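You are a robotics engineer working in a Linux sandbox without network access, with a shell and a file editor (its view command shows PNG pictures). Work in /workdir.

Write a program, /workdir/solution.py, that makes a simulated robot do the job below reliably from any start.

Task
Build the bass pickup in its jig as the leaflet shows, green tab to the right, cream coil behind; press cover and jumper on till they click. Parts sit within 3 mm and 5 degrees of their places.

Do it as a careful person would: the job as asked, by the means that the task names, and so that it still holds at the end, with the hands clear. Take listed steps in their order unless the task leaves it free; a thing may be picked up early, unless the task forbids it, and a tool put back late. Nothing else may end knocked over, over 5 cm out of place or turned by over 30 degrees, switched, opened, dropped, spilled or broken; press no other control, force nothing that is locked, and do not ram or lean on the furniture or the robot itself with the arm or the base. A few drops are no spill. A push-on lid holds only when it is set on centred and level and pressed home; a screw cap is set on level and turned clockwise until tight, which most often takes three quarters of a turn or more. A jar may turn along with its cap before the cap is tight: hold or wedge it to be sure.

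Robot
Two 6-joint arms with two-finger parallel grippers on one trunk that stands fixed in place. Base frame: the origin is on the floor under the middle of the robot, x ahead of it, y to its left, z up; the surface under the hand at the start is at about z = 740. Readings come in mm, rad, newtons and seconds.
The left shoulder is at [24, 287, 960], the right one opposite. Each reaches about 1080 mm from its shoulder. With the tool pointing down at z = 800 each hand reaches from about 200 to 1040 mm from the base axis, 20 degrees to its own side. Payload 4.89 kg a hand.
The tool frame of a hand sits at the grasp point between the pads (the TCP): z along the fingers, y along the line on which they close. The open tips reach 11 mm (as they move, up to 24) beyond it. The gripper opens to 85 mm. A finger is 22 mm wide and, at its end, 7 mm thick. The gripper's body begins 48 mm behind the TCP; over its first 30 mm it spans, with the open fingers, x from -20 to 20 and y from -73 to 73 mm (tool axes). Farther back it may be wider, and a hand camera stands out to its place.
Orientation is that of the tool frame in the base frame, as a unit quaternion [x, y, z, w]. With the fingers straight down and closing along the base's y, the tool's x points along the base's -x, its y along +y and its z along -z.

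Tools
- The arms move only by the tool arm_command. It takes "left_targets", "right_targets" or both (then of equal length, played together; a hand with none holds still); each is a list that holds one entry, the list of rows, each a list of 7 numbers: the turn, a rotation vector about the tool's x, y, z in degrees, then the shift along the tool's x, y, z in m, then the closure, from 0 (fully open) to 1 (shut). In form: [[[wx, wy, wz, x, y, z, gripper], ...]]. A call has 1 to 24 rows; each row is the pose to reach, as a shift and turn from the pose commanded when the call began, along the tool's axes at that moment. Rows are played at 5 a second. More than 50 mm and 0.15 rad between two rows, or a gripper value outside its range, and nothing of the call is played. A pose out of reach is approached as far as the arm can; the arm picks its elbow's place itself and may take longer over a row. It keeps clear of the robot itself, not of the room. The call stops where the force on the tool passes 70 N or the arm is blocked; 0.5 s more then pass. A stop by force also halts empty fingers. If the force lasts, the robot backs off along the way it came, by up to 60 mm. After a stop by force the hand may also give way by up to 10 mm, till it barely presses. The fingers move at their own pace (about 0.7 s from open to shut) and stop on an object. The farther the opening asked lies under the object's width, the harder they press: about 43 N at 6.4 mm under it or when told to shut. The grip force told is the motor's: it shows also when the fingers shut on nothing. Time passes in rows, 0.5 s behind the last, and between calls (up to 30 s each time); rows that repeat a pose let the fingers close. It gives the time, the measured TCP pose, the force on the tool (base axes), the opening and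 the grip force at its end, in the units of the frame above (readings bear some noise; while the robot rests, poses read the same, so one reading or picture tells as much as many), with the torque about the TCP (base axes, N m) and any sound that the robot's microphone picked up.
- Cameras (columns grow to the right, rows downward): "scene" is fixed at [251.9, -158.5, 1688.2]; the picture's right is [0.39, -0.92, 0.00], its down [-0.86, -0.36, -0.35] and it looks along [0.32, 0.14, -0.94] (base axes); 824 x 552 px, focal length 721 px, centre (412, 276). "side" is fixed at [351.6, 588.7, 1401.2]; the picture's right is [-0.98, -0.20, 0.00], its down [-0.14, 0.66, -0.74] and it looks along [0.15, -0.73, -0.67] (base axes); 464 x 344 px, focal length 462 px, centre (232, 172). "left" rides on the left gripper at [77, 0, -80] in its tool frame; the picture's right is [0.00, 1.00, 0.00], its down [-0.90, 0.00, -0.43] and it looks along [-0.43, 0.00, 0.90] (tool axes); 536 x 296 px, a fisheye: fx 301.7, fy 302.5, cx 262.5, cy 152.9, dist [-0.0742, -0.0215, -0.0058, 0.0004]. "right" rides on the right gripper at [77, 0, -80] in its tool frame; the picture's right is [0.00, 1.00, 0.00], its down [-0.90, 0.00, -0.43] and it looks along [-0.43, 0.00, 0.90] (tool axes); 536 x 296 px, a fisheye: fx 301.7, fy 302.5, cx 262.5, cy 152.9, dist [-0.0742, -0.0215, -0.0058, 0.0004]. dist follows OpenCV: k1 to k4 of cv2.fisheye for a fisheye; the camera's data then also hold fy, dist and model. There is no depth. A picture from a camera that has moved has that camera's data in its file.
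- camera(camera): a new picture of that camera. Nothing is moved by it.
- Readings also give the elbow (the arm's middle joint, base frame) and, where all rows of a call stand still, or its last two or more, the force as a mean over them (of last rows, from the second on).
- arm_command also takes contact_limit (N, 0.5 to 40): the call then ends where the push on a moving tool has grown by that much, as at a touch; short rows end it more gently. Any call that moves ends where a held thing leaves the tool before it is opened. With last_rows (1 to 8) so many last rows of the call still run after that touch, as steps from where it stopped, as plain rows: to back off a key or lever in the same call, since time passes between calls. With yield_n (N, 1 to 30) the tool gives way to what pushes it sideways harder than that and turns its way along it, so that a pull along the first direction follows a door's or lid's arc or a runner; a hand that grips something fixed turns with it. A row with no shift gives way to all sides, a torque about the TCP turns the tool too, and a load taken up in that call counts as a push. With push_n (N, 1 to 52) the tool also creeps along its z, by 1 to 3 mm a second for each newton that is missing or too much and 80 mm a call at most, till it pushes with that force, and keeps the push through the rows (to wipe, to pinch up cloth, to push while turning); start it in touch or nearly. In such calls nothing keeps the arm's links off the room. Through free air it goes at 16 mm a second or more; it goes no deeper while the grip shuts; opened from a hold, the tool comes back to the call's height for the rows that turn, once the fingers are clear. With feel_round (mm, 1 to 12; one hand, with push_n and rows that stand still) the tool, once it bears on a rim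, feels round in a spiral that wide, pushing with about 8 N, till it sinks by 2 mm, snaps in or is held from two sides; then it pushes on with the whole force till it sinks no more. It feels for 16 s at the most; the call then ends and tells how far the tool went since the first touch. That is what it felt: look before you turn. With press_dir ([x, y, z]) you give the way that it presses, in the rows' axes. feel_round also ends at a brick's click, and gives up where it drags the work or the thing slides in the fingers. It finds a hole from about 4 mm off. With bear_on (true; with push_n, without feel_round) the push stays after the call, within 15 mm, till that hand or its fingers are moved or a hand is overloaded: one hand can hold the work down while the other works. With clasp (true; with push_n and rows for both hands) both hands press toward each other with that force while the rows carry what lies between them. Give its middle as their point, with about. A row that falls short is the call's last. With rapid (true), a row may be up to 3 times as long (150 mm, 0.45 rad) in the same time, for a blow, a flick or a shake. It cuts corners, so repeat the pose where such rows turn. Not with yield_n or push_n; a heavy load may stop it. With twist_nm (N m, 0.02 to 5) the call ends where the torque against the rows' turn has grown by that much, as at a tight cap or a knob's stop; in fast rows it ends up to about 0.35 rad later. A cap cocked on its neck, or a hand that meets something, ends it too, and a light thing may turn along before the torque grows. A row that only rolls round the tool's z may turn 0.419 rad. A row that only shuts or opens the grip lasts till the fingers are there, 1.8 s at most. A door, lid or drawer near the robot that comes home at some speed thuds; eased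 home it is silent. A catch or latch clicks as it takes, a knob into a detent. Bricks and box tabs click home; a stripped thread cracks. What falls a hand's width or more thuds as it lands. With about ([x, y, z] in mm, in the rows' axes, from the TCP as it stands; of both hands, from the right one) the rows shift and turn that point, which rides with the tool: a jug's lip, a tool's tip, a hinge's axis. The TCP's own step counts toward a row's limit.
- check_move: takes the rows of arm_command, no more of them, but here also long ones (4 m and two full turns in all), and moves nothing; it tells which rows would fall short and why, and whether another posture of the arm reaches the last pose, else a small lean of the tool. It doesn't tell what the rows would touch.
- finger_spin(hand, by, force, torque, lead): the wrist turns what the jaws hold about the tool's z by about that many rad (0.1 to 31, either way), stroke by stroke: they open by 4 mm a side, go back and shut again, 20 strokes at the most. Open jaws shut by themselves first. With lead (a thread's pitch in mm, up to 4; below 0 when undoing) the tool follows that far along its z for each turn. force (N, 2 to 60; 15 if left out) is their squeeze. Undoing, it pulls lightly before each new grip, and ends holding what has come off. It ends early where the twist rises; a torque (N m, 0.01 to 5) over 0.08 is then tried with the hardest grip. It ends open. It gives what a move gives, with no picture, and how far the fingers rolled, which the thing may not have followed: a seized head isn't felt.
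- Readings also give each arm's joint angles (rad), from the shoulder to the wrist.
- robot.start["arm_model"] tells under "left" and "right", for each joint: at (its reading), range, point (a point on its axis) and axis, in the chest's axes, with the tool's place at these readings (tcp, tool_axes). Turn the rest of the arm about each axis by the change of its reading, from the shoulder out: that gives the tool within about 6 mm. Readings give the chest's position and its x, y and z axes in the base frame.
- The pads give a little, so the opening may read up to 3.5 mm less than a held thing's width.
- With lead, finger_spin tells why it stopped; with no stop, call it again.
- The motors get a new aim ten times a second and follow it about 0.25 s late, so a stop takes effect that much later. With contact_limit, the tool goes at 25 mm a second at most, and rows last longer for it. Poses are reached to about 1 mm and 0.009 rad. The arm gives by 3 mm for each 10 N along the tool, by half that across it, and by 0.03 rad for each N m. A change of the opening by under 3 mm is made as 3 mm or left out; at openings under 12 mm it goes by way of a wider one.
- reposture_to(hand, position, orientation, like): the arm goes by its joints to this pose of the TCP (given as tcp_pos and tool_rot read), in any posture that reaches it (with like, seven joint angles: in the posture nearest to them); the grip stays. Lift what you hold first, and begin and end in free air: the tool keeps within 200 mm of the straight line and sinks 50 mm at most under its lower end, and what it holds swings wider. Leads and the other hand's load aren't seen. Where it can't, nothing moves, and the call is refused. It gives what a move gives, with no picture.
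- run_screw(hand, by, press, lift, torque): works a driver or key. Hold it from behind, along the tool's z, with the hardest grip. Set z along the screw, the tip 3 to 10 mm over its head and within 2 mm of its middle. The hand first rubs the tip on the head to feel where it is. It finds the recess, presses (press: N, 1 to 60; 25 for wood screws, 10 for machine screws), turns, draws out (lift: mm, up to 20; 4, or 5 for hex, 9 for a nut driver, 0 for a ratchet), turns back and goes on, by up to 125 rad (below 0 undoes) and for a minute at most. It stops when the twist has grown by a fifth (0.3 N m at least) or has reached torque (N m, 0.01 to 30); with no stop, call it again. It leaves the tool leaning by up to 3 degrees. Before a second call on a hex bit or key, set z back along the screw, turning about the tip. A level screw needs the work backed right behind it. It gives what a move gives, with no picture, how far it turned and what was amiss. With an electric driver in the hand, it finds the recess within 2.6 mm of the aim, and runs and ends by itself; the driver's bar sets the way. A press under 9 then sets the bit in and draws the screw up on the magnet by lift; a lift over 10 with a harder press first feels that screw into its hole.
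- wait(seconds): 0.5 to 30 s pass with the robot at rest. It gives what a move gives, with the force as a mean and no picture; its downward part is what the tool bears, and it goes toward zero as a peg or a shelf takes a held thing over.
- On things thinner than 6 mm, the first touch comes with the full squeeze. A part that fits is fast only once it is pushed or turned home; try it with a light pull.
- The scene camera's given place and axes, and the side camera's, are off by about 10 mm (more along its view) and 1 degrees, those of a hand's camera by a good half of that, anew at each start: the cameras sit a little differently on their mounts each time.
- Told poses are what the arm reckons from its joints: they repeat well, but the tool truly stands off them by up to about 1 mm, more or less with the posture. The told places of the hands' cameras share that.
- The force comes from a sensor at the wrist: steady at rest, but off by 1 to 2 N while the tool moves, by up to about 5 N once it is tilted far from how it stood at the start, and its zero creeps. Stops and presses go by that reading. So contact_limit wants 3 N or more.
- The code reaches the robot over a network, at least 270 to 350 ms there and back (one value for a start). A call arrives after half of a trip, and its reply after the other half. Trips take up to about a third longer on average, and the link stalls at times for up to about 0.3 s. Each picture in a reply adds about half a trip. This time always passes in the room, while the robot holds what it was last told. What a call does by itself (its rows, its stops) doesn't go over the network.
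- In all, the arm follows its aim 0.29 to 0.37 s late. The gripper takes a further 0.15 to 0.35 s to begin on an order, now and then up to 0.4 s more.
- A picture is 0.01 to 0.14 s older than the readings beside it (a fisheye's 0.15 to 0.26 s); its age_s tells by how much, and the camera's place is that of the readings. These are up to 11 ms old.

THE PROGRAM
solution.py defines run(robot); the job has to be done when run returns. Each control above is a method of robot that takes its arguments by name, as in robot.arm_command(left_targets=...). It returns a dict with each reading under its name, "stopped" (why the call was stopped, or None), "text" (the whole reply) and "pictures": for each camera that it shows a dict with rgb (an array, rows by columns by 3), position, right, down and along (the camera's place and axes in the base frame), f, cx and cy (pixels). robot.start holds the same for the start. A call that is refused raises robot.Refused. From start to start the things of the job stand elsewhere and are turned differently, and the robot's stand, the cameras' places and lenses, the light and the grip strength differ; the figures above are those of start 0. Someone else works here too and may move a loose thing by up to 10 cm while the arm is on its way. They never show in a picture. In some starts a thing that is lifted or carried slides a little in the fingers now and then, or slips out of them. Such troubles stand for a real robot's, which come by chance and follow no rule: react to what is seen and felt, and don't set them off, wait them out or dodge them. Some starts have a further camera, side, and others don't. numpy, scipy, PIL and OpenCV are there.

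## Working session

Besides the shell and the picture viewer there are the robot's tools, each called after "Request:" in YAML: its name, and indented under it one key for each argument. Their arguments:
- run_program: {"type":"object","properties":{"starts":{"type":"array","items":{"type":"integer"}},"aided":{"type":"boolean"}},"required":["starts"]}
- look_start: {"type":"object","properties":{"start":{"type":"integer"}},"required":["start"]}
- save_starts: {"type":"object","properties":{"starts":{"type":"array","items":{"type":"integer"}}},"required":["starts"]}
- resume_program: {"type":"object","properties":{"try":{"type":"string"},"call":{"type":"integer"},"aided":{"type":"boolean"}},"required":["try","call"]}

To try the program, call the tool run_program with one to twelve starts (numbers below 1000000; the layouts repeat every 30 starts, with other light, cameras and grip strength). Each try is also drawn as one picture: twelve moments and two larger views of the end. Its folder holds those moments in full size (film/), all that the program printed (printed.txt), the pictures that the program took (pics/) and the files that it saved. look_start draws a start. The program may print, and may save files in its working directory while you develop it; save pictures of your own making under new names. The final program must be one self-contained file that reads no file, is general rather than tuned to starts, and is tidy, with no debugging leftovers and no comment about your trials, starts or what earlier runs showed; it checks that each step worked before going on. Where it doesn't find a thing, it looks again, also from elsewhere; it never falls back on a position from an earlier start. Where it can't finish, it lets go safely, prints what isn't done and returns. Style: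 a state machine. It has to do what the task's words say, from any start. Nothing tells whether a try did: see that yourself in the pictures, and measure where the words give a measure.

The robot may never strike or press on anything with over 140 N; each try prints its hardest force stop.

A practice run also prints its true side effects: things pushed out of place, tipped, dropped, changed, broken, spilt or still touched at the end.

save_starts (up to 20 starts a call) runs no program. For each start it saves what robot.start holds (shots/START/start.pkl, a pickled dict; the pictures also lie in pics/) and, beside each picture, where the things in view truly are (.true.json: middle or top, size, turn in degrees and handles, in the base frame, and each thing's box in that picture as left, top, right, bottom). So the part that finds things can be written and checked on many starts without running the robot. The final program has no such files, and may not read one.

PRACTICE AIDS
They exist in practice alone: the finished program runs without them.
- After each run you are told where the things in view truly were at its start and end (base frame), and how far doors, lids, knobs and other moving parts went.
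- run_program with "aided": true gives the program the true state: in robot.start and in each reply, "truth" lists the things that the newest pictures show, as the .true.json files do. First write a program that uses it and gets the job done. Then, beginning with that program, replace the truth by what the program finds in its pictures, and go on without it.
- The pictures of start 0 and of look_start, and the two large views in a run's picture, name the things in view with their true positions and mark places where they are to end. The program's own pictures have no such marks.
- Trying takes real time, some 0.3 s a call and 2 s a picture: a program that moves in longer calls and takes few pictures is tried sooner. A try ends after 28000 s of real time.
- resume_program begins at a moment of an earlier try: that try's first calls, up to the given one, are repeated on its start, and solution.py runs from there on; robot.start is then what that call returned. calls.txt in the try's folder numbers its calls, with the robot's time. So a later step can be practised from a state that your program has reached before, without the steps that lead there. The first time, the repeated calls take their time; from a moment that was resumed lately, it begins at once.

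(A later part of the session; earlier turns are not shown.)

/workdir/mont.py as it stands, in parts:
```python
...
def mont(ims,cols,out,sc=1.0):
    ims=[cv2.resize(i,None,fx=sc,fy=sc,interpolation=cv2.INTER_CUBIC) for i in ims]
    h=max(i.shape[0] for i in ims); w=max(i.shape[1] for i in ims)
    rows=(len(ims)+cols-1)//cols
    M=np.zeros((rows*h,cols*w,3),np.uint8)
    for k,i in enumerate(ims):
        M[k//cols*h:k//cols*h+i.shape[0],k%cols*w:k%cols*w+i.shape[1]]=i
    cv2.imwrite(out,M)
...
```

Request:
run_program:
  starts: [12]

```text
start 12: the program ran to its end; ended at 238 s after 150 calls; force stops 0; side effects: none; picture: runs/005_start12/film.png
truly, at the start (base frame, mm): brass base plate middle [557.0, 188.0, 763.0], turned -90.0 degrees; bar magnet middle [491.0, 196.0, 753.0], turned -90.0 degrees; cream wound coil middle [640.0, -179.0, 746.0], turned -90.0 degrees; black wound coil middle [553.0, -167.0, 746.0], turned -82.0 degrees; steel pole piece middle [422.0, -263.0, 751.0], turned -36.0 degrees; steel pole piece middle [398.0, 208.0, 751.0], turned 68.0 degrees; steel pole piece middle [470.0, -164.0, 751.0], turned -10.0 degrees; steel pole piece middle [508.0, 13.0, 751.0], turned 131.0 degrees; steel pole piece middle [601.0, -201.0, 751.0], turned -149.0 degrees; steel pole piece middle [607.0, -93.0, 751.0], turned 80.0 degrees; steel pole piece middle [466.0, 51.0, 751.0], turned -103.0 degrees; steel pole piece middle [678.0, -239.0, 751.0], turned -59.0 degrees; black pickup cover middle [486.0, -72.0, 750.0], turned -95.0 degrees; red jumper middle [490.0, -232.0, 746.0], turned -151.0 degrees; tuner plate middle [623.0, -431.0, 746.0], turned -92.0 degrees; tuner plate middle [623.0, -342.0, 746.0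], turned -85.0 degrees
truly, at the end (base frame, mm): brass base plate middle [557.0, 188.0, 763.0], turned -90.0 degrees; bar magnet middle [491.0, 196.0, 753.0], turned -90.0 degrees; cream wound coil middle [640.0, -179.0, 746.0], turned -90.0 degrees; black wound coil middle [553.0, -167.0, 746.0], turned -82.0 degrees; steel pole piece middle [422.0, -263.0, 751.0], turned -36.0 degrees; steel pole piece middle [398.0, 208.0, 751.0], turned 68.0 degrees; steel pole piece middle [470.0, -164.0, 751.0], turned -10.0 degrees; steel pole piece middle [508.0, 13.0, 751.0], turned 131.0 degrees; steel pole piece middle [601.0, -201.0, 751.0], turned -149.0 degrees; steel pole piece middle [607.0, -93.0, 751.0], turned 80.0 degrees; steel pole piece middle [466.0, 51.0, 751.0], turned -103.0 degrees; steel pole piece middle [678.0, -239.0, 751.0], turned -59.0 degrees; black pickup cover middle [486.0, -72.0, 750.0], turned -95.0 degrees; red jumper middle [490.0, -232.0, 746.0], turned -151.0 degrees; tuner plate middle [511.0, -338.0, 746.0], turned -94.0 degrees; brass bush middle [411.0, -470.0, 757.0], turned -90.0 degrees
0.5  772.2] None 
0.6 34.5 [ 419.9 -340.2  763.2] [ 0.   0.7 -0.2] stopped in row 8 (right hand): the force on the tool changed by as much as was asked; the commanded pose now lies on the row's line, as far along as the tool got
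    [ 419.9 -340.3  763.3] [-0.2  0.6 -0.6]
    [ 419.7 -340.4  764.2] [-0.3  1.  -0.9]
finger [ 419.6 -340.2  771.5] None 
0.75 21.2 [ 420.3 -340.3  763.9] [-0.5  0.3  0.7] stopped in row 7 (right hand): the force on the tool changed by as much as was asked; the commanded pose now lies on the row's line, as far along as the tool got
    [ 420.3 -340.3  763.9] [-0.7  0.4  0.6]
    [ 420.4 -340.2  765.1] [-0.3  0.2  0. ]
finger [ 419.8 -339.6  771.7] None 
0.85 12.3 [ 420.1 -339.9  764.2] [-0.6  0.6  0.6] stopped in row 7 (right hand): the force on the tool changed by as much as was asked; the commanded pose now lies on the row's line, as far along as the tool got
    [ 420.  -339.9  764.2] [-1.1  0.4  0.4]
    [ 420.  -339.7  765.1] [-0.7  0.4 -0.4]
finger [ 419.9 -340.2  772. ] None 
0.9 8.5 [ 420.1 -340.4  764. ] [-0.4  0.3  0. ] stopped in row 8 (right hand): the force on the tool changed by as much as was asked; the commanded pose now lies on the row's line, as far along as the tool got
    [ 420.  -340.4  764.1] [-0.6  0.1 -0.4]
    [ 419.9 -340.3  765.1] [-0.1  0.1 -1.2]
finger [ 420.2 -340.3  771.8] None 
1.0 0.0 [ 420.4 -340.4  763.7] [ 0.  -0.6 -0.5] stopped in row 8 (right hand): the force on the tool changed by as much as was asked; the commanded pose now lies on the row's line, as far along as the tool got
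    [ 420.4 -340.4  763.7] [-0.3 -0.5 -0.9]
    [ 420.5 -340.5  764.8] [ 0.2 -0.5 -0.2]
clock: 236.8
left_tcp_pos: [450.2, 520.2, 1050.3]
left_tool_rot: [0.0, 1.0, 0.0, -0.001]
left_ft_force: [0.1, -0.2, 0.6]
left_mean force: [0.11, 0.03, 0.48]
left_moment: [0.0, 0.02, 0.01]
left_gripper_width: 85.2
left_grip_force: 0.2
left_joint angles: [-0.59, -0.246, 0.0, 2.021, 1.775, 1.571, -0.592]
left_elbow: [-22.1, 357.1, 1372.0]
right_tcp_pos: [420.5, -340.5, 764.8]
right_tool_rot: [-0.002, 1.0, 0.002, -0.001]
right_ft_force: [0.2, -0.5, -0.2]
right_mean force: [0.13, -0.64, -0.36]
right_moment: [0.07, 0.03, 0.0]
right_gripper_width: 0.0
right_grip_force: 35.9
right_joint angles: [-0.157, 0.243, 0.0, 2.529, 2.77, 1.567, -0.159]
right_elbow: [162.0, -428.9, 1373.0]
right joints allow a turn about the tool's z of: [3.142, -2.793]
chest position: [0.1, 0.2, 960.0]
chest axes: [[1.0, 0.0, 0.0], [0.0, 1.0, 0.0], [0.0, 0.0, 1.0]]
```

```bash
cd /workdir; cut -c1-110 runs/005_start12/printed.txt | head -52; ls runs/005_start12; cat > geo.py <<'E'
import numpy as np, cv2, pickle
from scipy.spatial.transform import Rotation as Rot
class Cam:
    def __init__(s,p,d=None):
        s.rgb=p['rgb']; s.p=p
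        R=np.array([p['right'],p['down'],p['along']],float).T
        u,_,vt=np.linalg.svd(R); s.R0=u@vt; s.c0=np.array(p['position'],float)
        s.f=np.array([p['f'],p.get('fy',p['f'])]); s.pp=np.array([p['cx'],p['cy']],float); s.k=p.get('dist')
        s.set(np.zeros(6) if d is None else d)
    def set(s,d):
        s.c=s.c0+s.R0@d[:3]; s.R=s.R0@Rot.from_rotvec(np.radians(d[3:6])).as_matrix()
        s.fs=1+(d[6]/100 if len(d)>6 else 0)
        return s
    def proj(s,X):
        Y=(np.asarray(X,float)-s.c)@s.R
        if s.k is None: return Y[...,:2]/Y[...,2:]*s.f+s.pp
        r=np.hypot(Y[...,0],Y[...,1])+1e-9; t=np.arctan2(r,Y[...,2]); t2=t*t; k=s.k
        td=t*(1+t2*(k[0]+t2*(k[1]+t2*(k[2]+t2*k[3]))))
        return Y[...,:2]*(td/r)[...,None]*s.f*s.fs+s.pp
    def ray(s,uv):
        m=(np.asarray(uv,float)-s.pp)/s.f/s.fs
        if s.k is None: v=np.concatenate([m,np.ones(m.shape[:-1]+(1,))],-1)
        else:
            td=np.hypot(m[...,0],m[...,1])+1e-9; t=td.copy(); k=s.k
            for _ in range(12):
                t2=t*t; t=td/(1+t2*(k[0]+t2*(k[1]+t2*(k[2]+t2*k[3]))))
            v=np.concatenate([m*(np.sin(t)/td)[...,None],np.cos(t)[...,None]],-1)
        v=v@s.R.T; return v/np.linalg.norm(v,axis=-1,keepdims=True)
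    def onz(s,uv,z):
        v=s.ray(uv); return s.c+v*((z-s.c[2])/v[...,2])[...,None]
    def rect(s,o,ex,ey,a,b,sc):
        u=np.arange(a[0],a[1],1/sc); v=np.arange(b[0],b[1],1/sc)
        X=np.array(o,float)+u[None,:,None]*np.array(ex)+v[:,None,None]*np.array(ey)
        m=s.proj(X).astype(np.float32)
        return cv2.remap(s.rgb,m[...,0],m[...,1],cv2.INTER_CUBIC)
def grid(im,a,b,sc,step=10):
    im=im.copy()
    for u in range(int(np.ceil(a[0]/step))*step,int(a[1]),step):
        x=int(round((u-a[0])*sc)); cv2.line(im,(x,0),(x,8),(0,255,255),1); cv2.putText(im,str(u),(x-8,18),0,0.35,(0,255,255),1)
        for v in range(int(np.ceil(b[0]/step))*step,int(b[1]),step):
            y=int(round((v-b[0])*sc)); im[y,max(x-1,0):x+2]=(0,255,255); im[max(y-1,0):y+2,x]=(0,255,255)
    for v in range(int(np.ceil(b[0]/step))*step,int(b[1]),step):
        y=int(round((v-b[0])*sc)); cv2.line(im,(0,y),(8,y),(0,255,255),1); cv2.putText(im,str(v),(10,y+4),0,0.35,(0,255,255),1)
    return im
def save(ims,cols,out,sc=1):
    from mont import mont
    mont([i[...,::-1] if i.ndim==3 else np.dstack([i]*3) for i in ims],cols,out,sc)
E
python3 - <<'E'
from geo import *
D=pickle.load(open('runs/005_start12/data.pkl','rb'))
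a=(-90,90);b=(-55,55)
save([grid(Cam(d[1]).rect([595,10,752],[0,-1,0],[-1,0,0],a,b,3),a,b,3) for d in D if d[0]=='jig'],3,'v/a.png')
E
```

```text
jig [633.7   9.6 844.7] None ['stopped', 'text', 'taken', 'pictures']
jig [591.5  10.2 850.7] None 
jig [557.1  10.6 841.6] None 
jig [596.4   6.7 840.8] None 
jig [600.8   5.  841.5] None 
jig [599.2  40.1 808.5] None 
jig [600.6 -24.5 845. ] None 
jig [592.6   9.6 908. ] None 
jig [596.4  13.2 841.5] None 
jig [600.2  14.9 841.5] None 
jig [600.  -19.6 808. ] None 
jig [599.5  44.5 844.5] None 
plate [584.7 188.1 815.1] None 
plate [554.1 188.5 833.5] None 
plate [514.7 187.9 834.9] None 
plate [552.5 190.5 833.4] None 
plate [550.6 191.9 833.3] None 
plate [550.  166.7 830.5] None 
plate [552.8 185.3 833.5] None 
plate [549.9 184.1 833.7] None 
plate [550.  209.6 830.5] None 
cover [520.4 -72.4 804.7] None 
cover [483.  -71.5 825.3] None 
cover [486.5 -64.  824.2] None 
cream [ 639.7 -175.1  825.3] None 
cream [ 674.4 -178.1  806.9] None 
cream [ 613.1 -178.8  820.3] None 
jumper [ 495.1 -221.1  801.5] None 
jumper [ 484.6 -242.9  801.6] None 
finger [ 420.1 -339.8  772. ] None 
0 85.2 [ 420.  -339.9  751. ] [0.3 0.8 0.9] stopped in row 18 (right hand): the force on the tool changed by a
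    [ 420.  -339.9  751.1] [0.3 0.8 0.7]
    [ 420.  -339.8  752. ] [-0.2  0.5  0.7]
finger [ 420.3 -339.8  772. ] None 
0.2 68.4 [ 420.1 -339.8  756.8] [-0.3  0.3  0. ] stopped in row 13 (right hand): the force on the tool changed
    [ 420.1 -339.8  756.9] [-0.2  0.3 -0.2]
    [ 420.1 -339.8  758. ] [-0.4  0.5 -0.4]
finger [ 419.9 -339.8  771.5] None 
0.4 51.2 [ 420.  -339.6  760.7] [0.7 0.2 0.5] stopped in row 10 (right hand): the force on the tool changed by
    [ 420.  -339.6  760.8] [ 0.3 -0.1  0.1]
    [ 420.1 -339.9  761.7] [0.2 0.3 0.1]
finger [ 419.7 -340.5  772.2] None 
0.6 34.5 [ 419.9 -340.2  763.2] [ 0.   0.7 -0.2] stopped in row 8 (right hand): the force on the tool changed 
    [ 419.9 -340.3  763.3] [-0.2  0.6 -0.6]
    [ 419.7 -340.4  764.2] [-0.3  1.  -0.9]
finger [ 419.6 -340.2  771.5] None 
0.75 21.2 [ 420.3 -340.3  763.9] [-0.5  0.3  0.7] stopped in row 7 (right hand): the force on the tool changed
    [ 420.3 -340.3  763.9] [-0.7  0.4  0.6]
    [ 420.4 -340.2  765.1] [-0.3  0.2  0. ]
finger [ 419.8 -339.6  771.7] None 
0.85 12.3 [ 420.1 -339.9  764.2] [-0.6  0.6  0.6] stopped in row 7 (right hand): the force on the tool changed
    [ 420.  -339.9  764.2] [-1.1  0.4  0.4]
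calls.txt
data.pkl
film
film.png
pics
printed.txt
solution.py
```

View /workdir/v/a.png

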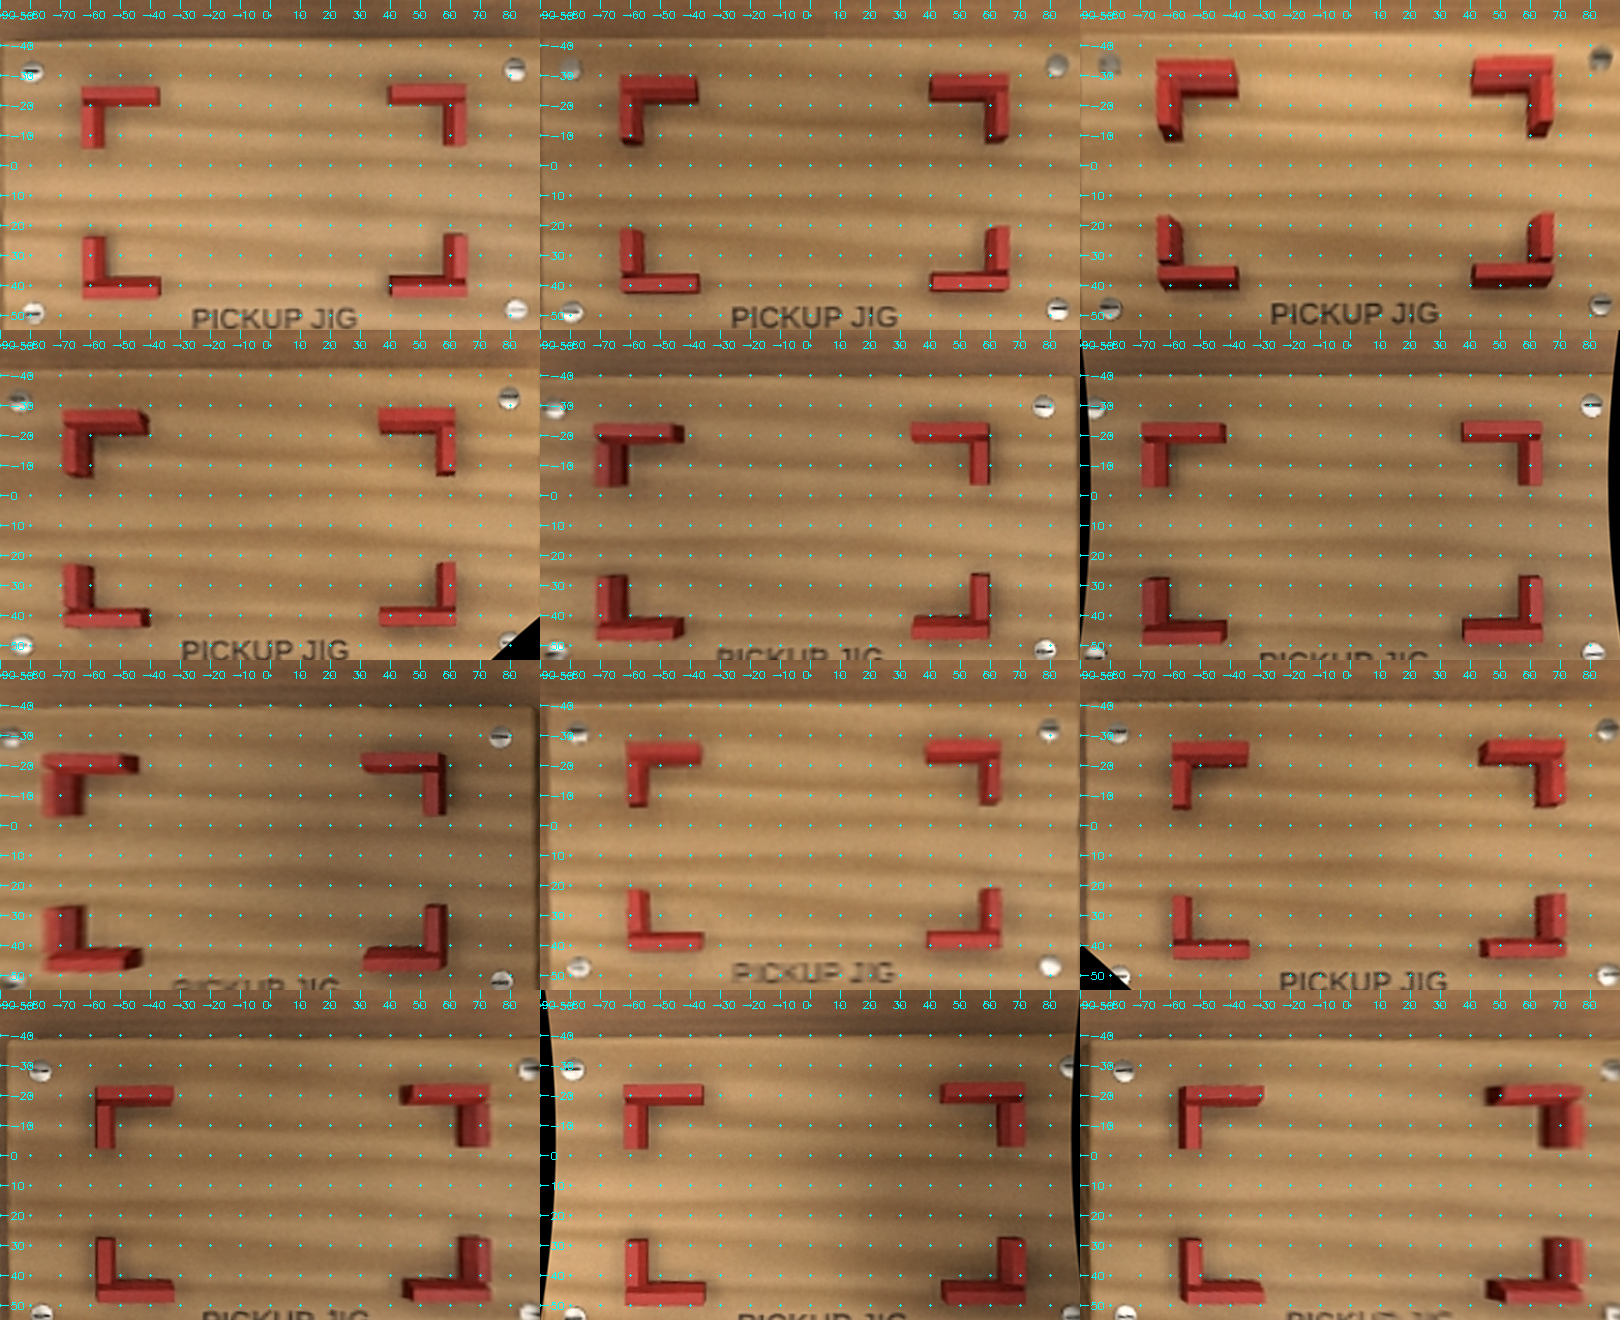

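```bash
cd /workdir; cat > cal0.py <<'E'
from geo import *
from scipy.optimize import least_squares
D=pickle.load(open('runs/005_start12/data.pkl','rb'))
obs=[]
for d in D:
    if d[0]!='jig': continue
    c=Cam(d[1])
    for k,(u,v) in enumerate([(-81,-30),(82,-30),(-81,50),(82,50)]):
        o=np.array([595-v,10-u,752.])
        for it in range(3):
            im=c.rect(o,[1,0,0],[0,1,0],(-9,9.01),(-9,9.01),6).astype(float)+4
            s=im[...,2]/im[...,0]; bg=np.median(s); m=(s>(bg+0.92)/2)&(im.max(2)>10)
            if m.sum()<200: break
            m=cv2.morphologyEx(m.astype(np.uint8),cv2.MORPH_CLOSE,np.ones((9,9)))
            n,lab,st,ce=cv2.connectedComponentsWithStats(m); j=1+np.argmax(st[1:,4])
            o[:2]+=ce[j]/6-9
        else:
            uv=c.proj(o)
            if 8<uv[0]<528 and 8<uv[1]<288 and 900<st[j,4]<2000: obs.append((c,k,uv,2*np.sqrt(st[j,4]/np.pi)/6))
print(len(obs),np.median([o[3] for o in obs]))
def res(x,nf):
    cx,cy,z,th,a,b=x[7:13]; R=Rot.from_euler('z',th,degrees=True).as_matrix()
    P=np.array([[b,a,0],[b,-a,0],[-b,a,0],[-b,-a,0]])@R.T+[cx,cy,z]
    return np.concatenate([c.set(x[:7]*[1,1,1,1,1,1,nf]).proj(P[k])-uv for c,k,uv,_ in obs])
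for nf in (1,0):
  s=least_squares(res,np.r_[np.zeros(7),585,10,752,0,81,40],loss='soft_l1',f_scale=0.5,args=(nf,))
  print(np.round(s.x,2),np.sqrt(np.mean(s.fun**2)))
print(np.round(s.fun.reshape(-1,2).T,1))
np.save('cal12r.npy',s.x[:6])
E
python3 cal0.py
```

```text
40 6.629059674219215
[ 2.9000e-01 -2.7100e+00  1.8540e+01 -3.0000e-02  4.0000e-02  4.9000e-01
  1.0700e+00  5.8504e+02  9.3600e+00  7.5289e+02 -2.1000e-01  7.1510e+01
  3.5620e+01] 0.24510786855547848
[ 2.9000e-01 -2.5200e+00  1.8790e+01  3.0000e-02  4.0000e-02  4.9000e-01
  4.8000e+01  5.8488e+02  9.3600e+00  7.5316e+02 -2.2000e-01  7.2140e+01
  3.5940e+01] 0.2579383903386387
[[-0.2  0.1  0.1  0.3 -0.3  0.  -0.2  0.1  0.1  0.1 -0.3 -0.2 -0.4  0.
   0.5  0.4  0.4 -0.2  0.1 -0.1  0.1  0.2 -0.1 -0.1  0.  -0.1 -0.1  0.1
   0.2  0.4 -0.2  0.  -0.4 -0.2 -0.5 -0.4  0.2  0.4 -0.2  0.3]
 [-0.3 -0.2 -0.2 -0.5 -0.1 -0.1  0.6  0.4  0.5  0.1  0.2  0.1  0.1 -0.3
  -0.4 -0.1 -0.1  0.3  0.7 -0.1 -0.4  0.  -0.2  0.1  0.2  0.1  0.1 -0.
   0.1  0.2 -0.2  0.1 -0.3  0.1  0.1 -0.1 -0.   0.1 -0.4  0.1]]
```

```bash
cd /workdir; python3 - <<'E'
from geo import *
np.set_printoptions(suppress=True)
D=pickle.load(open('runs/005_start12/data.pkl','rb')); cal=np.load('cal12r.npy')
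J=[Cam(d[1],cal) for d in D if d[0]=='jig']
a=(25,85);b=(-50,5);sc=8
ims=[grid(J[k].rect([584.9,9.4,z],[0,-1,0],[-1,0,0],a,b,sc),a,b,sc,5) for k,z in [(0,752),(5,752),(10,752),(6,752),(11,752),(2,752)]]
save(ims,3,'v/a.png')
P=[Cam(d[1],cal) for d in D if d[0]=='plate']
a=(-65,65);b=(-32,32);sc=6
ims=[grid(P[k].rect([557,188,z],[0,-1,0],[-1,0,0],a,b,sc),a,b,sc,10) for k,z in [(0,754),(1,754),(2,754),(4,754),(5,754),(7,754),(8,754),(3,754)]]
save(ims,2,'v/b.png')
E
```

```text
(no output)
```

View /workdir/v/a.png

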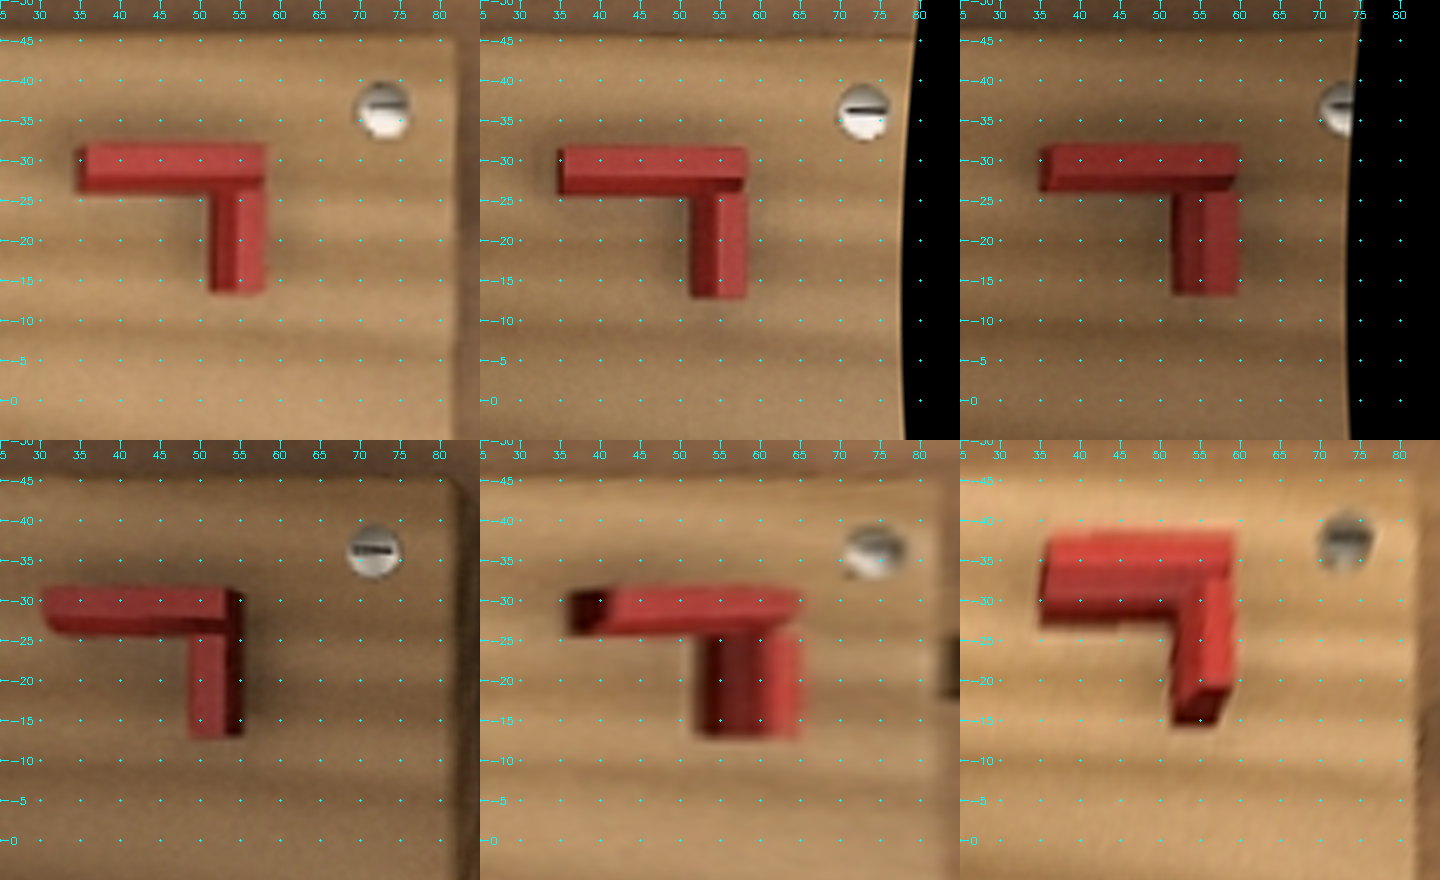

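View /workdir/v/b.png

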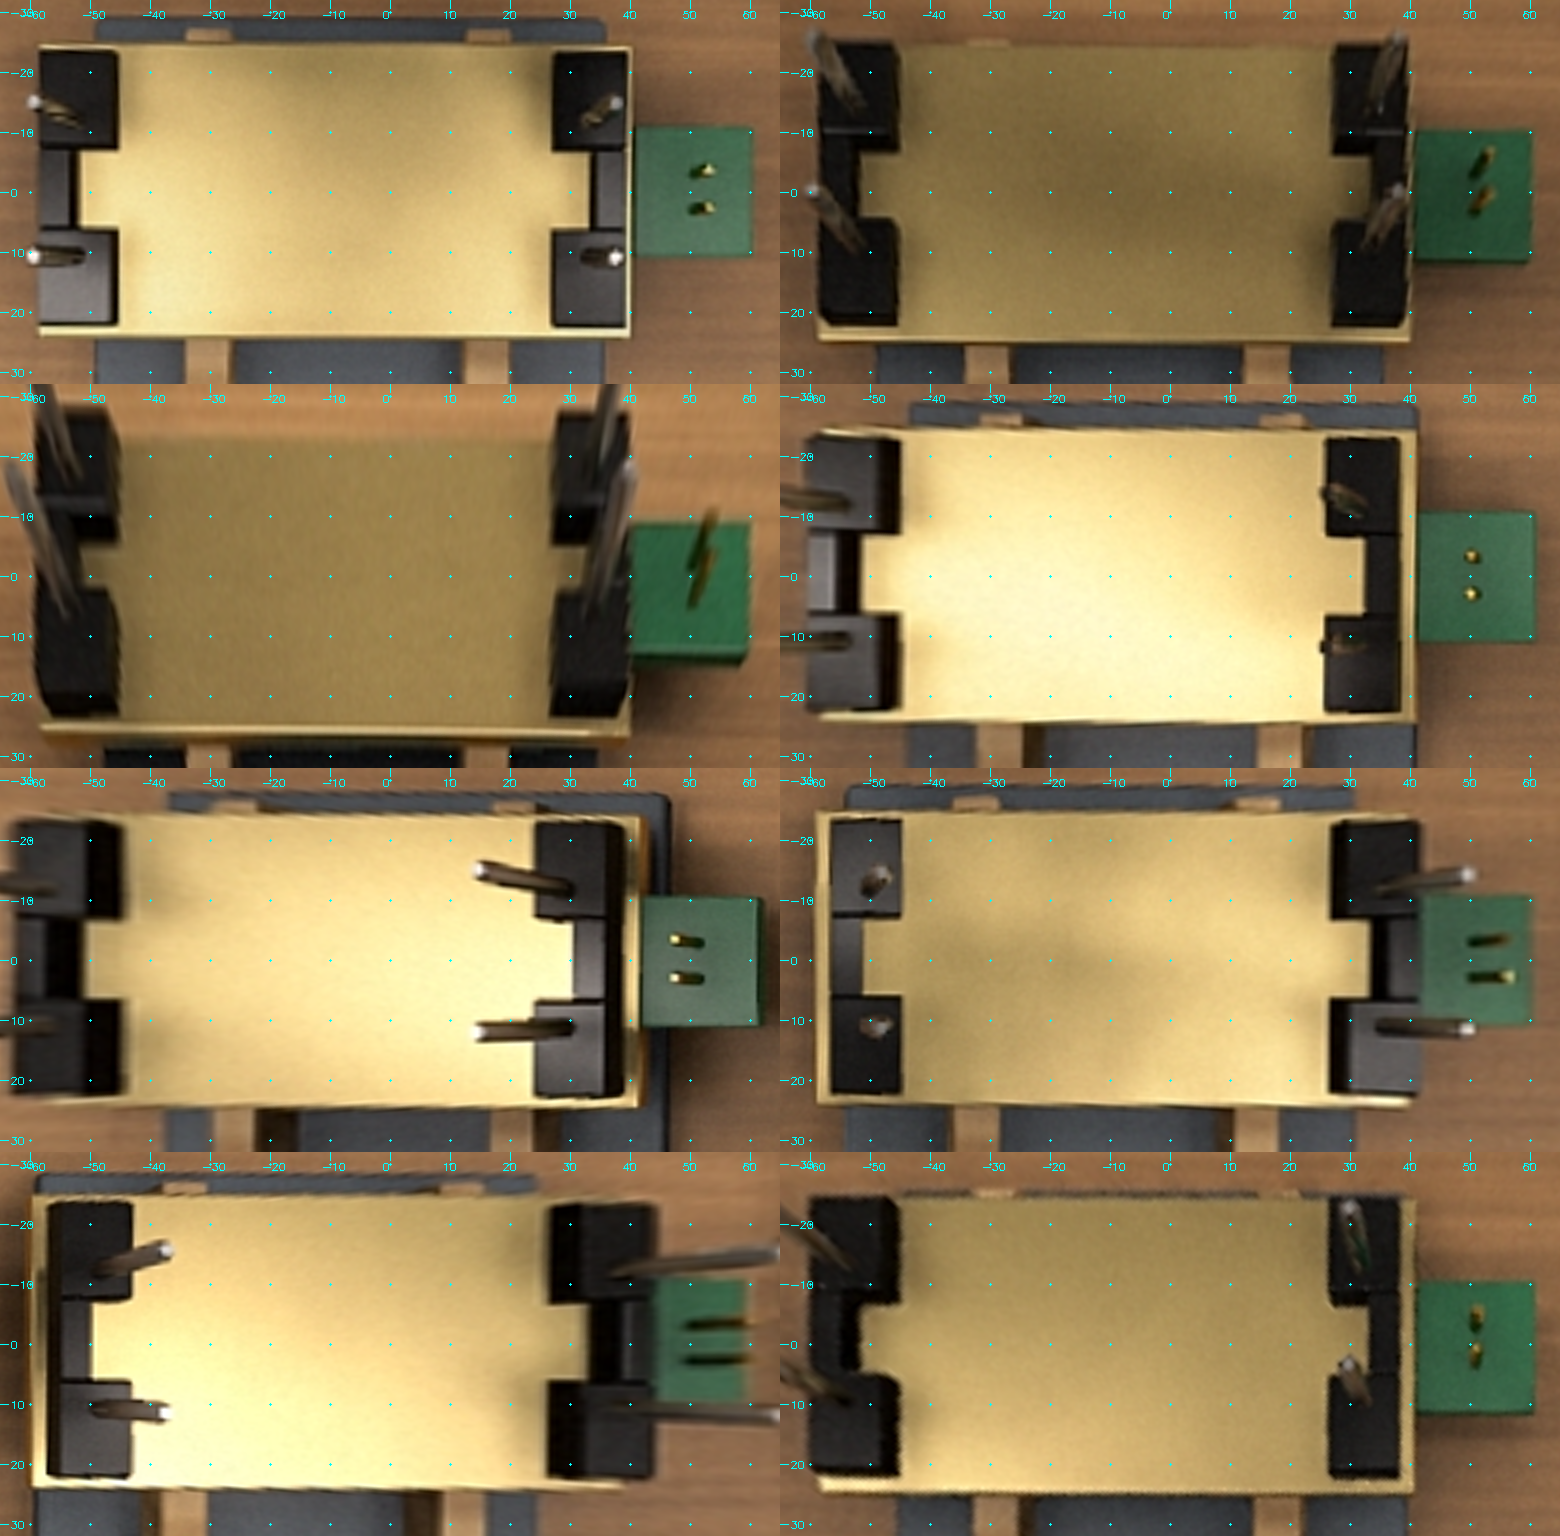

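```bash
cd /workdir; python3 - <<'E'
from geo import *
np.set_printoptions(suppress=True)
D=pickle.load(open('runs/005_start12/data.pkl','rb')); cal=np.load('cal12r.npy')
def ax(y):
    y=np.radians(y); return [np.cos(y),np.sin(y),0],[np.sin(y),-np.cos(y),0]
def gam(i): return (255*(i/255.)**0.7).astype(np.uint8)
a=(-58,58);b=(-30,30);sc=6.5
C=[Cam(d[1],cal) for d in D if d[0]=='cover']
ims=[grid(gam(c.rect([486,-72,760],*ax(-95),a,b,sc)),a,b,sc,10) for c in C[:2]]
C=[Cam(d[1],cal) for d in D if d[0]=='cream']
b=(-15,22)
i2=[grid(c.rect([640,-179,752],*ax(-90),a,b,sc),a,b,sc,10) for c in C[1:]]
C=[Cam(d[1],cal) for d in D if d[0]=='jumper']
a=(-15,15);b=(-15,15);sc=12
i3=[grid(gam(c.rect([490,-232,752],*ax(-151),a,b,sc)),a,b,sc,5) for c in C]
for c in C:
    u,v=c.proj([490,-232,746]).astype(int); i3.append(cv2.resize(gam(c.rgb[v-36:v+36,u-36:u+36]),None,fx=5,fy=5,interpolation=cv2.INTER_CUBIC))
W=1508
def row(l):
    r=np.hstack(l); return np.pad(r,((0,0),(0,W-r.shape[1]),(0,0)))
save([np.vstack([row(ims),row(i2),row(i3)])],1,'v/a.png')
save([gam(d[1]['rgb'][130:]) for d in D if d[0]=='finger'],3,'v/b.png')
E
```

```text
(no output)
```

View /workdir/v/a.png

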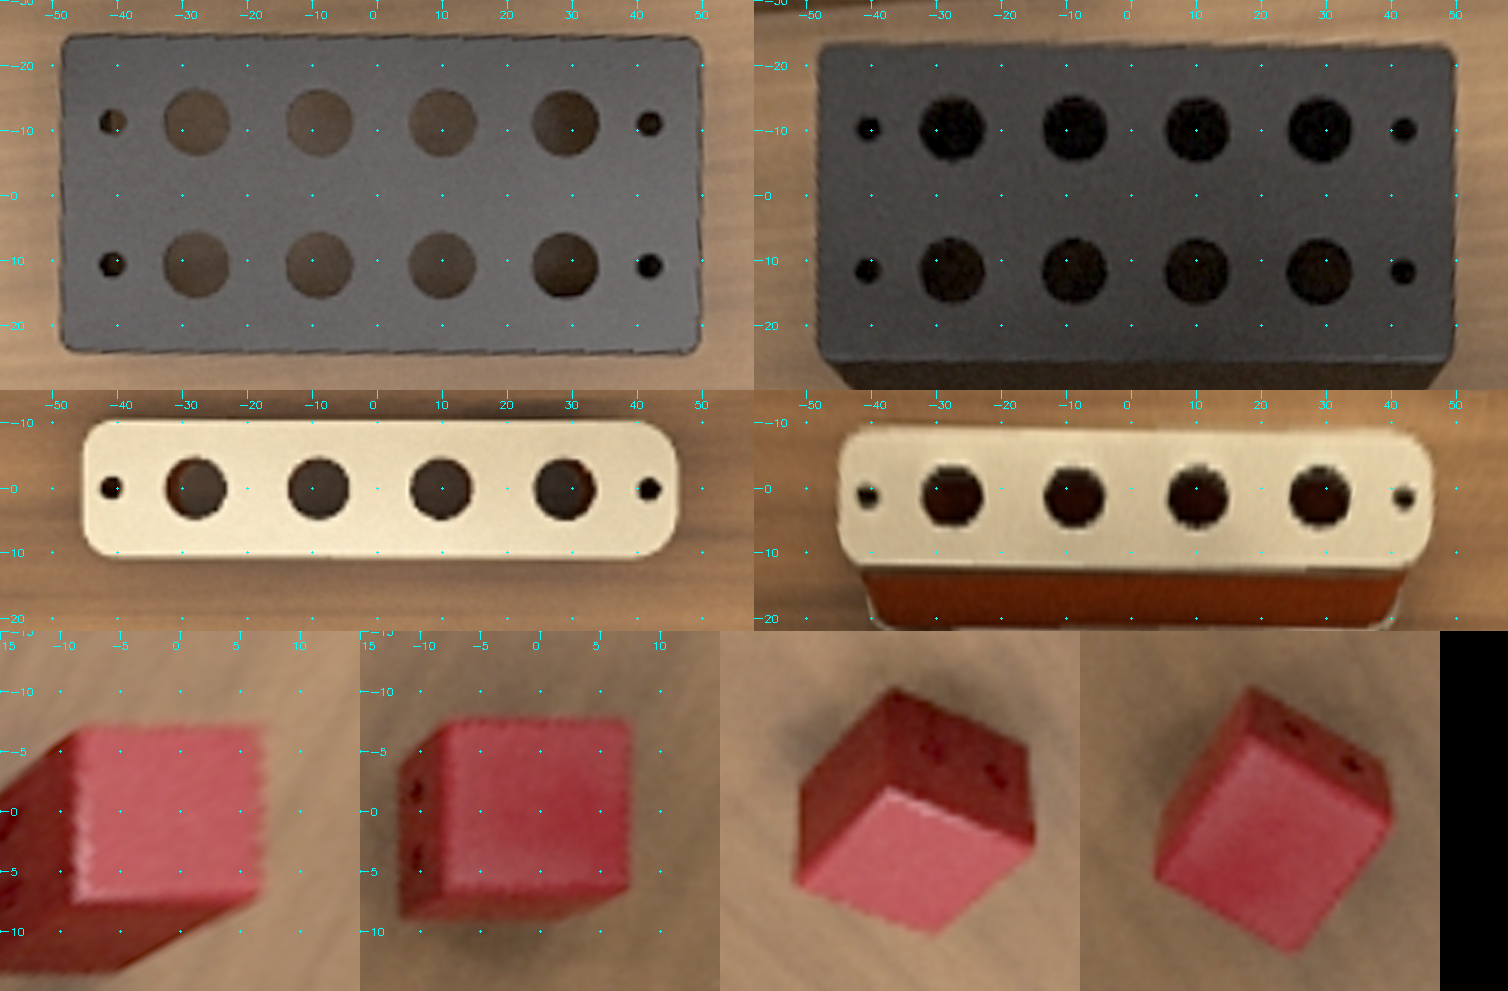

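View /workdir/v/b.png

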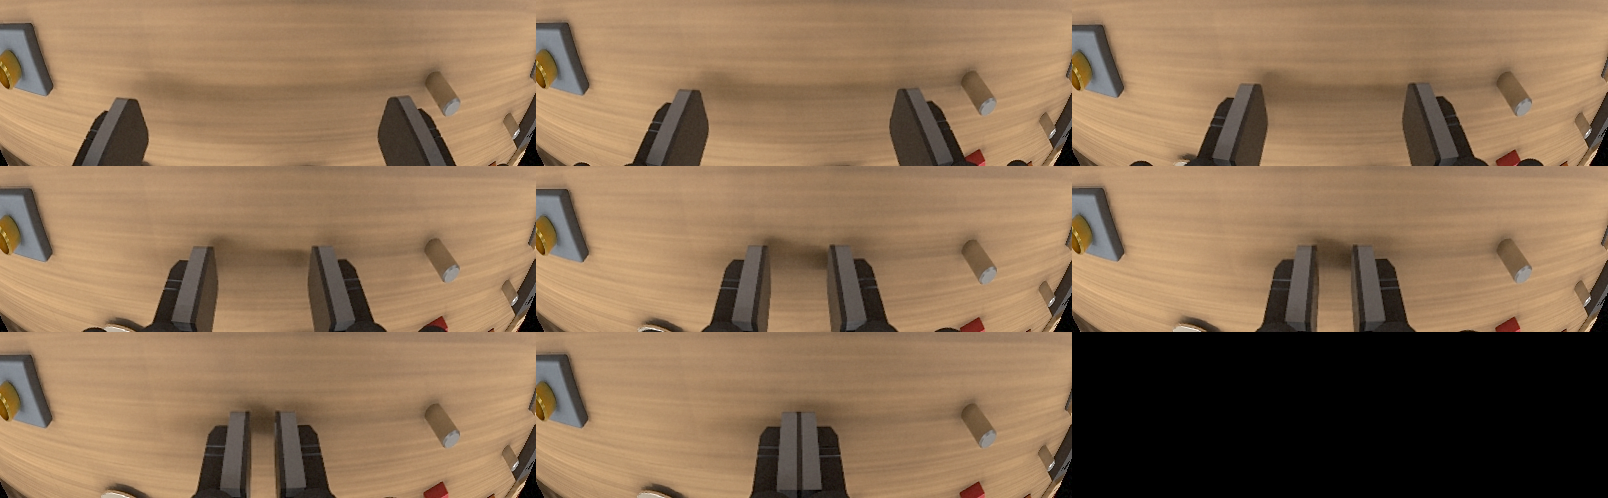

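```bash
cd /workdir; mkdir -p src; cat > src/10_geometry.py <<'E'
# ---------------------------------------------------------------- geometry

def rot(axis, degrees):
    return Rotation.from_euler(axis, degrees, degrees=True).as_matrix()


def frame(position=(0, 0, 0), axes=np.eye(3)):
    pose = np.eye(4)
    pose[:3, :3], pose[:3, 3] = axes, position
    return pose


def shift(x=0.0, y=0.0, z=0.0):
    return frame((x, y, z))


def turn(axis, degrees):
    return frame(axes=rot(axis, degrees))


def nudge(step):
    """The pose of six numbers: a shift in mm and a rotation vector in degrees."""
    return frame(step[:3], cv2.Rodrigues(np.radians(np.array(step[3:6], float)))[0])


def inverse(pose):
    return frame(-pose[:3, 3] @ pose[:3, :3], pose[:3, :3].T)


def apply(pose, points):
    return np.asarray(points, float) @ pose[:3, :3].T + pose[:3, 3]


def unit(vectors):
    return vectors / (np.linalg.norm(vectors, axis=-1, keepdims=True) + 1e-12)


def heading(pose):
    return np.degrees(np.arctan2(pose[1, 0], pose[0, 0]))


def tilt(pose):
    return np.degrees(np.arccos(np.clip(pose[2, 2], -1, 1)))


def difference(a, b):
    """Pose b seen from pose a, as the six numbers that nudge takes."""
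    step = inverse(a) @ b
    return np.r_[step[:3, 3], Rotation.from_matrix(step[:3, :3]).as_rotvec(degrees=True)]


def distance(a, b):
    return np.linalg.norm(a[:3, 3] - b[:3, 3])


def angle(a, b):
    return np.linalg.norm(difference(a, b)[3:])


class Solid:
    """A convex solid of one colour between two rings of corners."""

    def __init__(self, lower, upper, colour):
        lower, upper = np.array(lower, float), np.array(upper, float)
        self.rings, self.colour = (lower, upper), colour
        corners = np.vstack([lower, upper])
        self.planes = np.unique(np.round(ConvexHull(corners).equations, 4), axis=0)
        self.middle = corners.mean(0)
        self.radius = np.linalg.norm(corners - self.middle, axis=1).max()
        starts = np.vstack([lower, upper, lower])
        ends = np.vstack([np.roll(lower, 1, 0), np.roll(upper, 1, 0), upper])
        points, tangents = [], []
        for a, b in zip(starts, ends):
            length = np.linalg.norm(b - a)
            if length > 0.4:
                count = max(1, round(length / 1.2))
                points.append(a + np.outer((np.arange(count) + 0.5) / count, b - a))
                tangents.append(np.tile((b - a) / length, (count, 1)))
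        self.points, self.tangents = np.vstack(points), np.vstack(tangents)

    def moved(self, pose, colour=None):
        other = copy.copy(self)
        normals = self.planes[:, :3] @ pose[:3, :3].T
        other.planes = np.c_[normals, self.planes[:, 3] - normals @ pose[:3, 3]]
        other.rings = tuple(apply(pose, ring) for ring in self.rings)
        other.middle, other.points = apply(pose, self.middle), apply(pose, self.points)
        other.tangents = self.tangents @ pose[:3, :3].T
        other.colour = colour or self.colour
        return other

    def clearance(self, points):
        """How far points lie outside the solid, at least; below zero inside it."""
        return (points @ self.planes[:, :3].T + self.planes[:, 3]).max(-1)


def prism(outline, low, high, colour):
    outline = np.array(outline, float)
    return Solid(*(np.c_[outline, np.full(len(outline), z)] for z in (low, high)), colour)


def rectangle(xs, ys):
    return [(xs[0], ys[0]), (xs[1], ys[0]), (xs[1], ys[1]), (xs[0], ys[1])]


def box(xs, ys, zs, colour):
    return prism(rectangle(xs, ys), *zs, colour)


def rounded(half_x, half_y, radius):
    arcs = [(sx, sy, np.radians(90 * k + a)) for k, (sx, sy) in enumerate(CORNERS) for a in (0, 30, 60, 90)]
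    return [(sx * (half_x - radius) + radius * np.cos(a), sy * (half_y - radius) + radius * np.sin(a))
            for sx, sy, a in arcs]


def cylinder(x, y, diameter, low, high, colour):
    count = 24 if diameter > 5 else 12
    around = np.arange(count) * 2 * np.pi / count
    radius = diameter / (1 + np.cos(np.pi / count))
    return prism(np.c_[x + radius * np.cos(around), y + radius * np.sin(around)], low, high, colour)


def moved(solids, pose, colour=None):
    return [solid.moved(pose, colour) for solid in solids]


def cast(solids, origin, rays):
    """Range and colour of the first solid along each unit ray."""
    ranges, colours = np.full(len(rays), np.inf), np.zeros(len(rays), int)
    for solid in solids:
        to_middle = solid.middle - origin
        near = np.flatnonzero(to_middle @ to_middle - (rays @ to_middle) ** 2 < solid.radius ** 2)
        slope = rays[near] @ solid.planes[:, :3].T + 1e-12
        crossing = -(solid.planes[:, :3] @ origin + solid.planes[:, 3]) / slope
        enter = np.where(slope < 0, crossing, -np.inf).max(1)
        leave = np.where(slope > 0, crossing, np.inf).min(1)
        hit = (enter < leave) & (enter > 0) & (enter < ranges[near])
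        ranges[near[hit]], colours[near[hit]] = enter[hit], solid.colour
    return ranges, colours


E
cat > src/00_head.py <<'E'
import copy
import itertools

import cv2
import numpy as np
from scipy.optimize import least_squares
from scipy.spatial import ConvexHull
from scipy.spatial.transform import Rotation

CORNERS = ((1, 1), (-1, 1), (-1, -1), (1, -1))
ANY, WOOD, RED, GREEN, BRASS, BLACK, STEEL, CREAM, COPPER, SLATE, WHITE, HOLE, HIDDEN = range(13)


E
python3 - <<'E'
from geo import *
np.set_printoptions(suppress=True,precision=2)
D=pickle.load(open('runs/005_start12/data.pkl','rb')); cal=np.load('cal12r.npy')
pts={'table':[540,90,740],'table2':[500,-200,740],'jig':[585,10,752],'red':[585+29,9.4-45,759],'green':[563,132,753],'brass':[557,190,755],'block':[557+18,197+42,760],'magnet':[491,196,756],'mat':[512,196,741],'cover':[486,-72,760],'cream':[640,-179,752],'bcoil':[553,-167,752],'pole':[508,13,762],'pole2':[607,-93,762],'jump':[490,-232,752],'screw':[585+36,9.4+72,753]}
for n,X in pts.items():
    o=[]
    for d in D:
        c=Cam(d[1],cal); u,v=c.proj(X)
        if 60<u<476 and 5<v<200:
            im=cv2.GaussianBlur(c.rgb.astype(np.float32),(0,0),1); l=np.log(im[int(v+.5),int(u+.5)]+12)
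            o.append([l.mean(),l[0]-l[1],l[1]-l[2]])
    o=np.array(o); print(n,len(o),np.percentile(o,[5,50,95],axis=0).T.tolist().__repr__()[:0],*[np.percentile(o[:,k],[5,50,95]) for k in range(3)])
E
```

```text
table 14  [4.04 4.34 5.08] [0.22 0.28 0.34] [0.32 0.34 0.43]
table2 5  [4.46 4.76 4.84] [0.24 0.29 0.3 ] [0.26 0.36 0.39]
jig 13  [4.81 4.94 5.06] [0.21 0.22 0.25] [0.31 0.33 0.36]
red 9  [4.45 4.6  4.85] [0.4 0.8 0.9] [0.09 0.13 0.3 ]
green 10  [4.29 4.55 4.71] [-0.6 -0.4 -0.3] [0.22 0.27 0.39]
brass 10  [4.71 5.18 5.47] [0.04 0.15 0.17] [0.29 0.4  0.47]
block 5  [3.37 4.18 4.32] [0.04 0.07 0.22] [0.02 0.05 0.29]
magnet 11  [4.27 4.47 4.66] [0.03 0.04 0.16] [0.   0.01 0.16]
mat 12  [4.46 4.61 4.73] [-0.04 -0.03  0.39] [-0.05 -0.04 -0.03]
cover 7  [3.95 4.19 4.52] [0.03 0.04 0.06] [0.   0.01 0.04]
cream 5  [4.35 5.24 5.41] [-0.2   0.08  0.1 ] [0.17 0.2  0.3 ]
bcoil 3  [3.68 3.78 3.81] [0.06 0.1  0.23] [0.01 0.01 0.36]
pole 13  [4.65 5.1  5.48] [0.01 0.03 0.14] [-0.    0.01  0.17]
pole2 7  [4.83 5.03 5.46] [0.02 0.04 0.06] [0.01 0.04 0.06]
jump 3  [3.38 4.17 4.58] [0.28 0.9  1.17] [-0.06 -0.03  0.29]
screw 8  [4.85 5.02 5.18] [0.04 0.06 0.08] [0.06 0.1  0.13]
```

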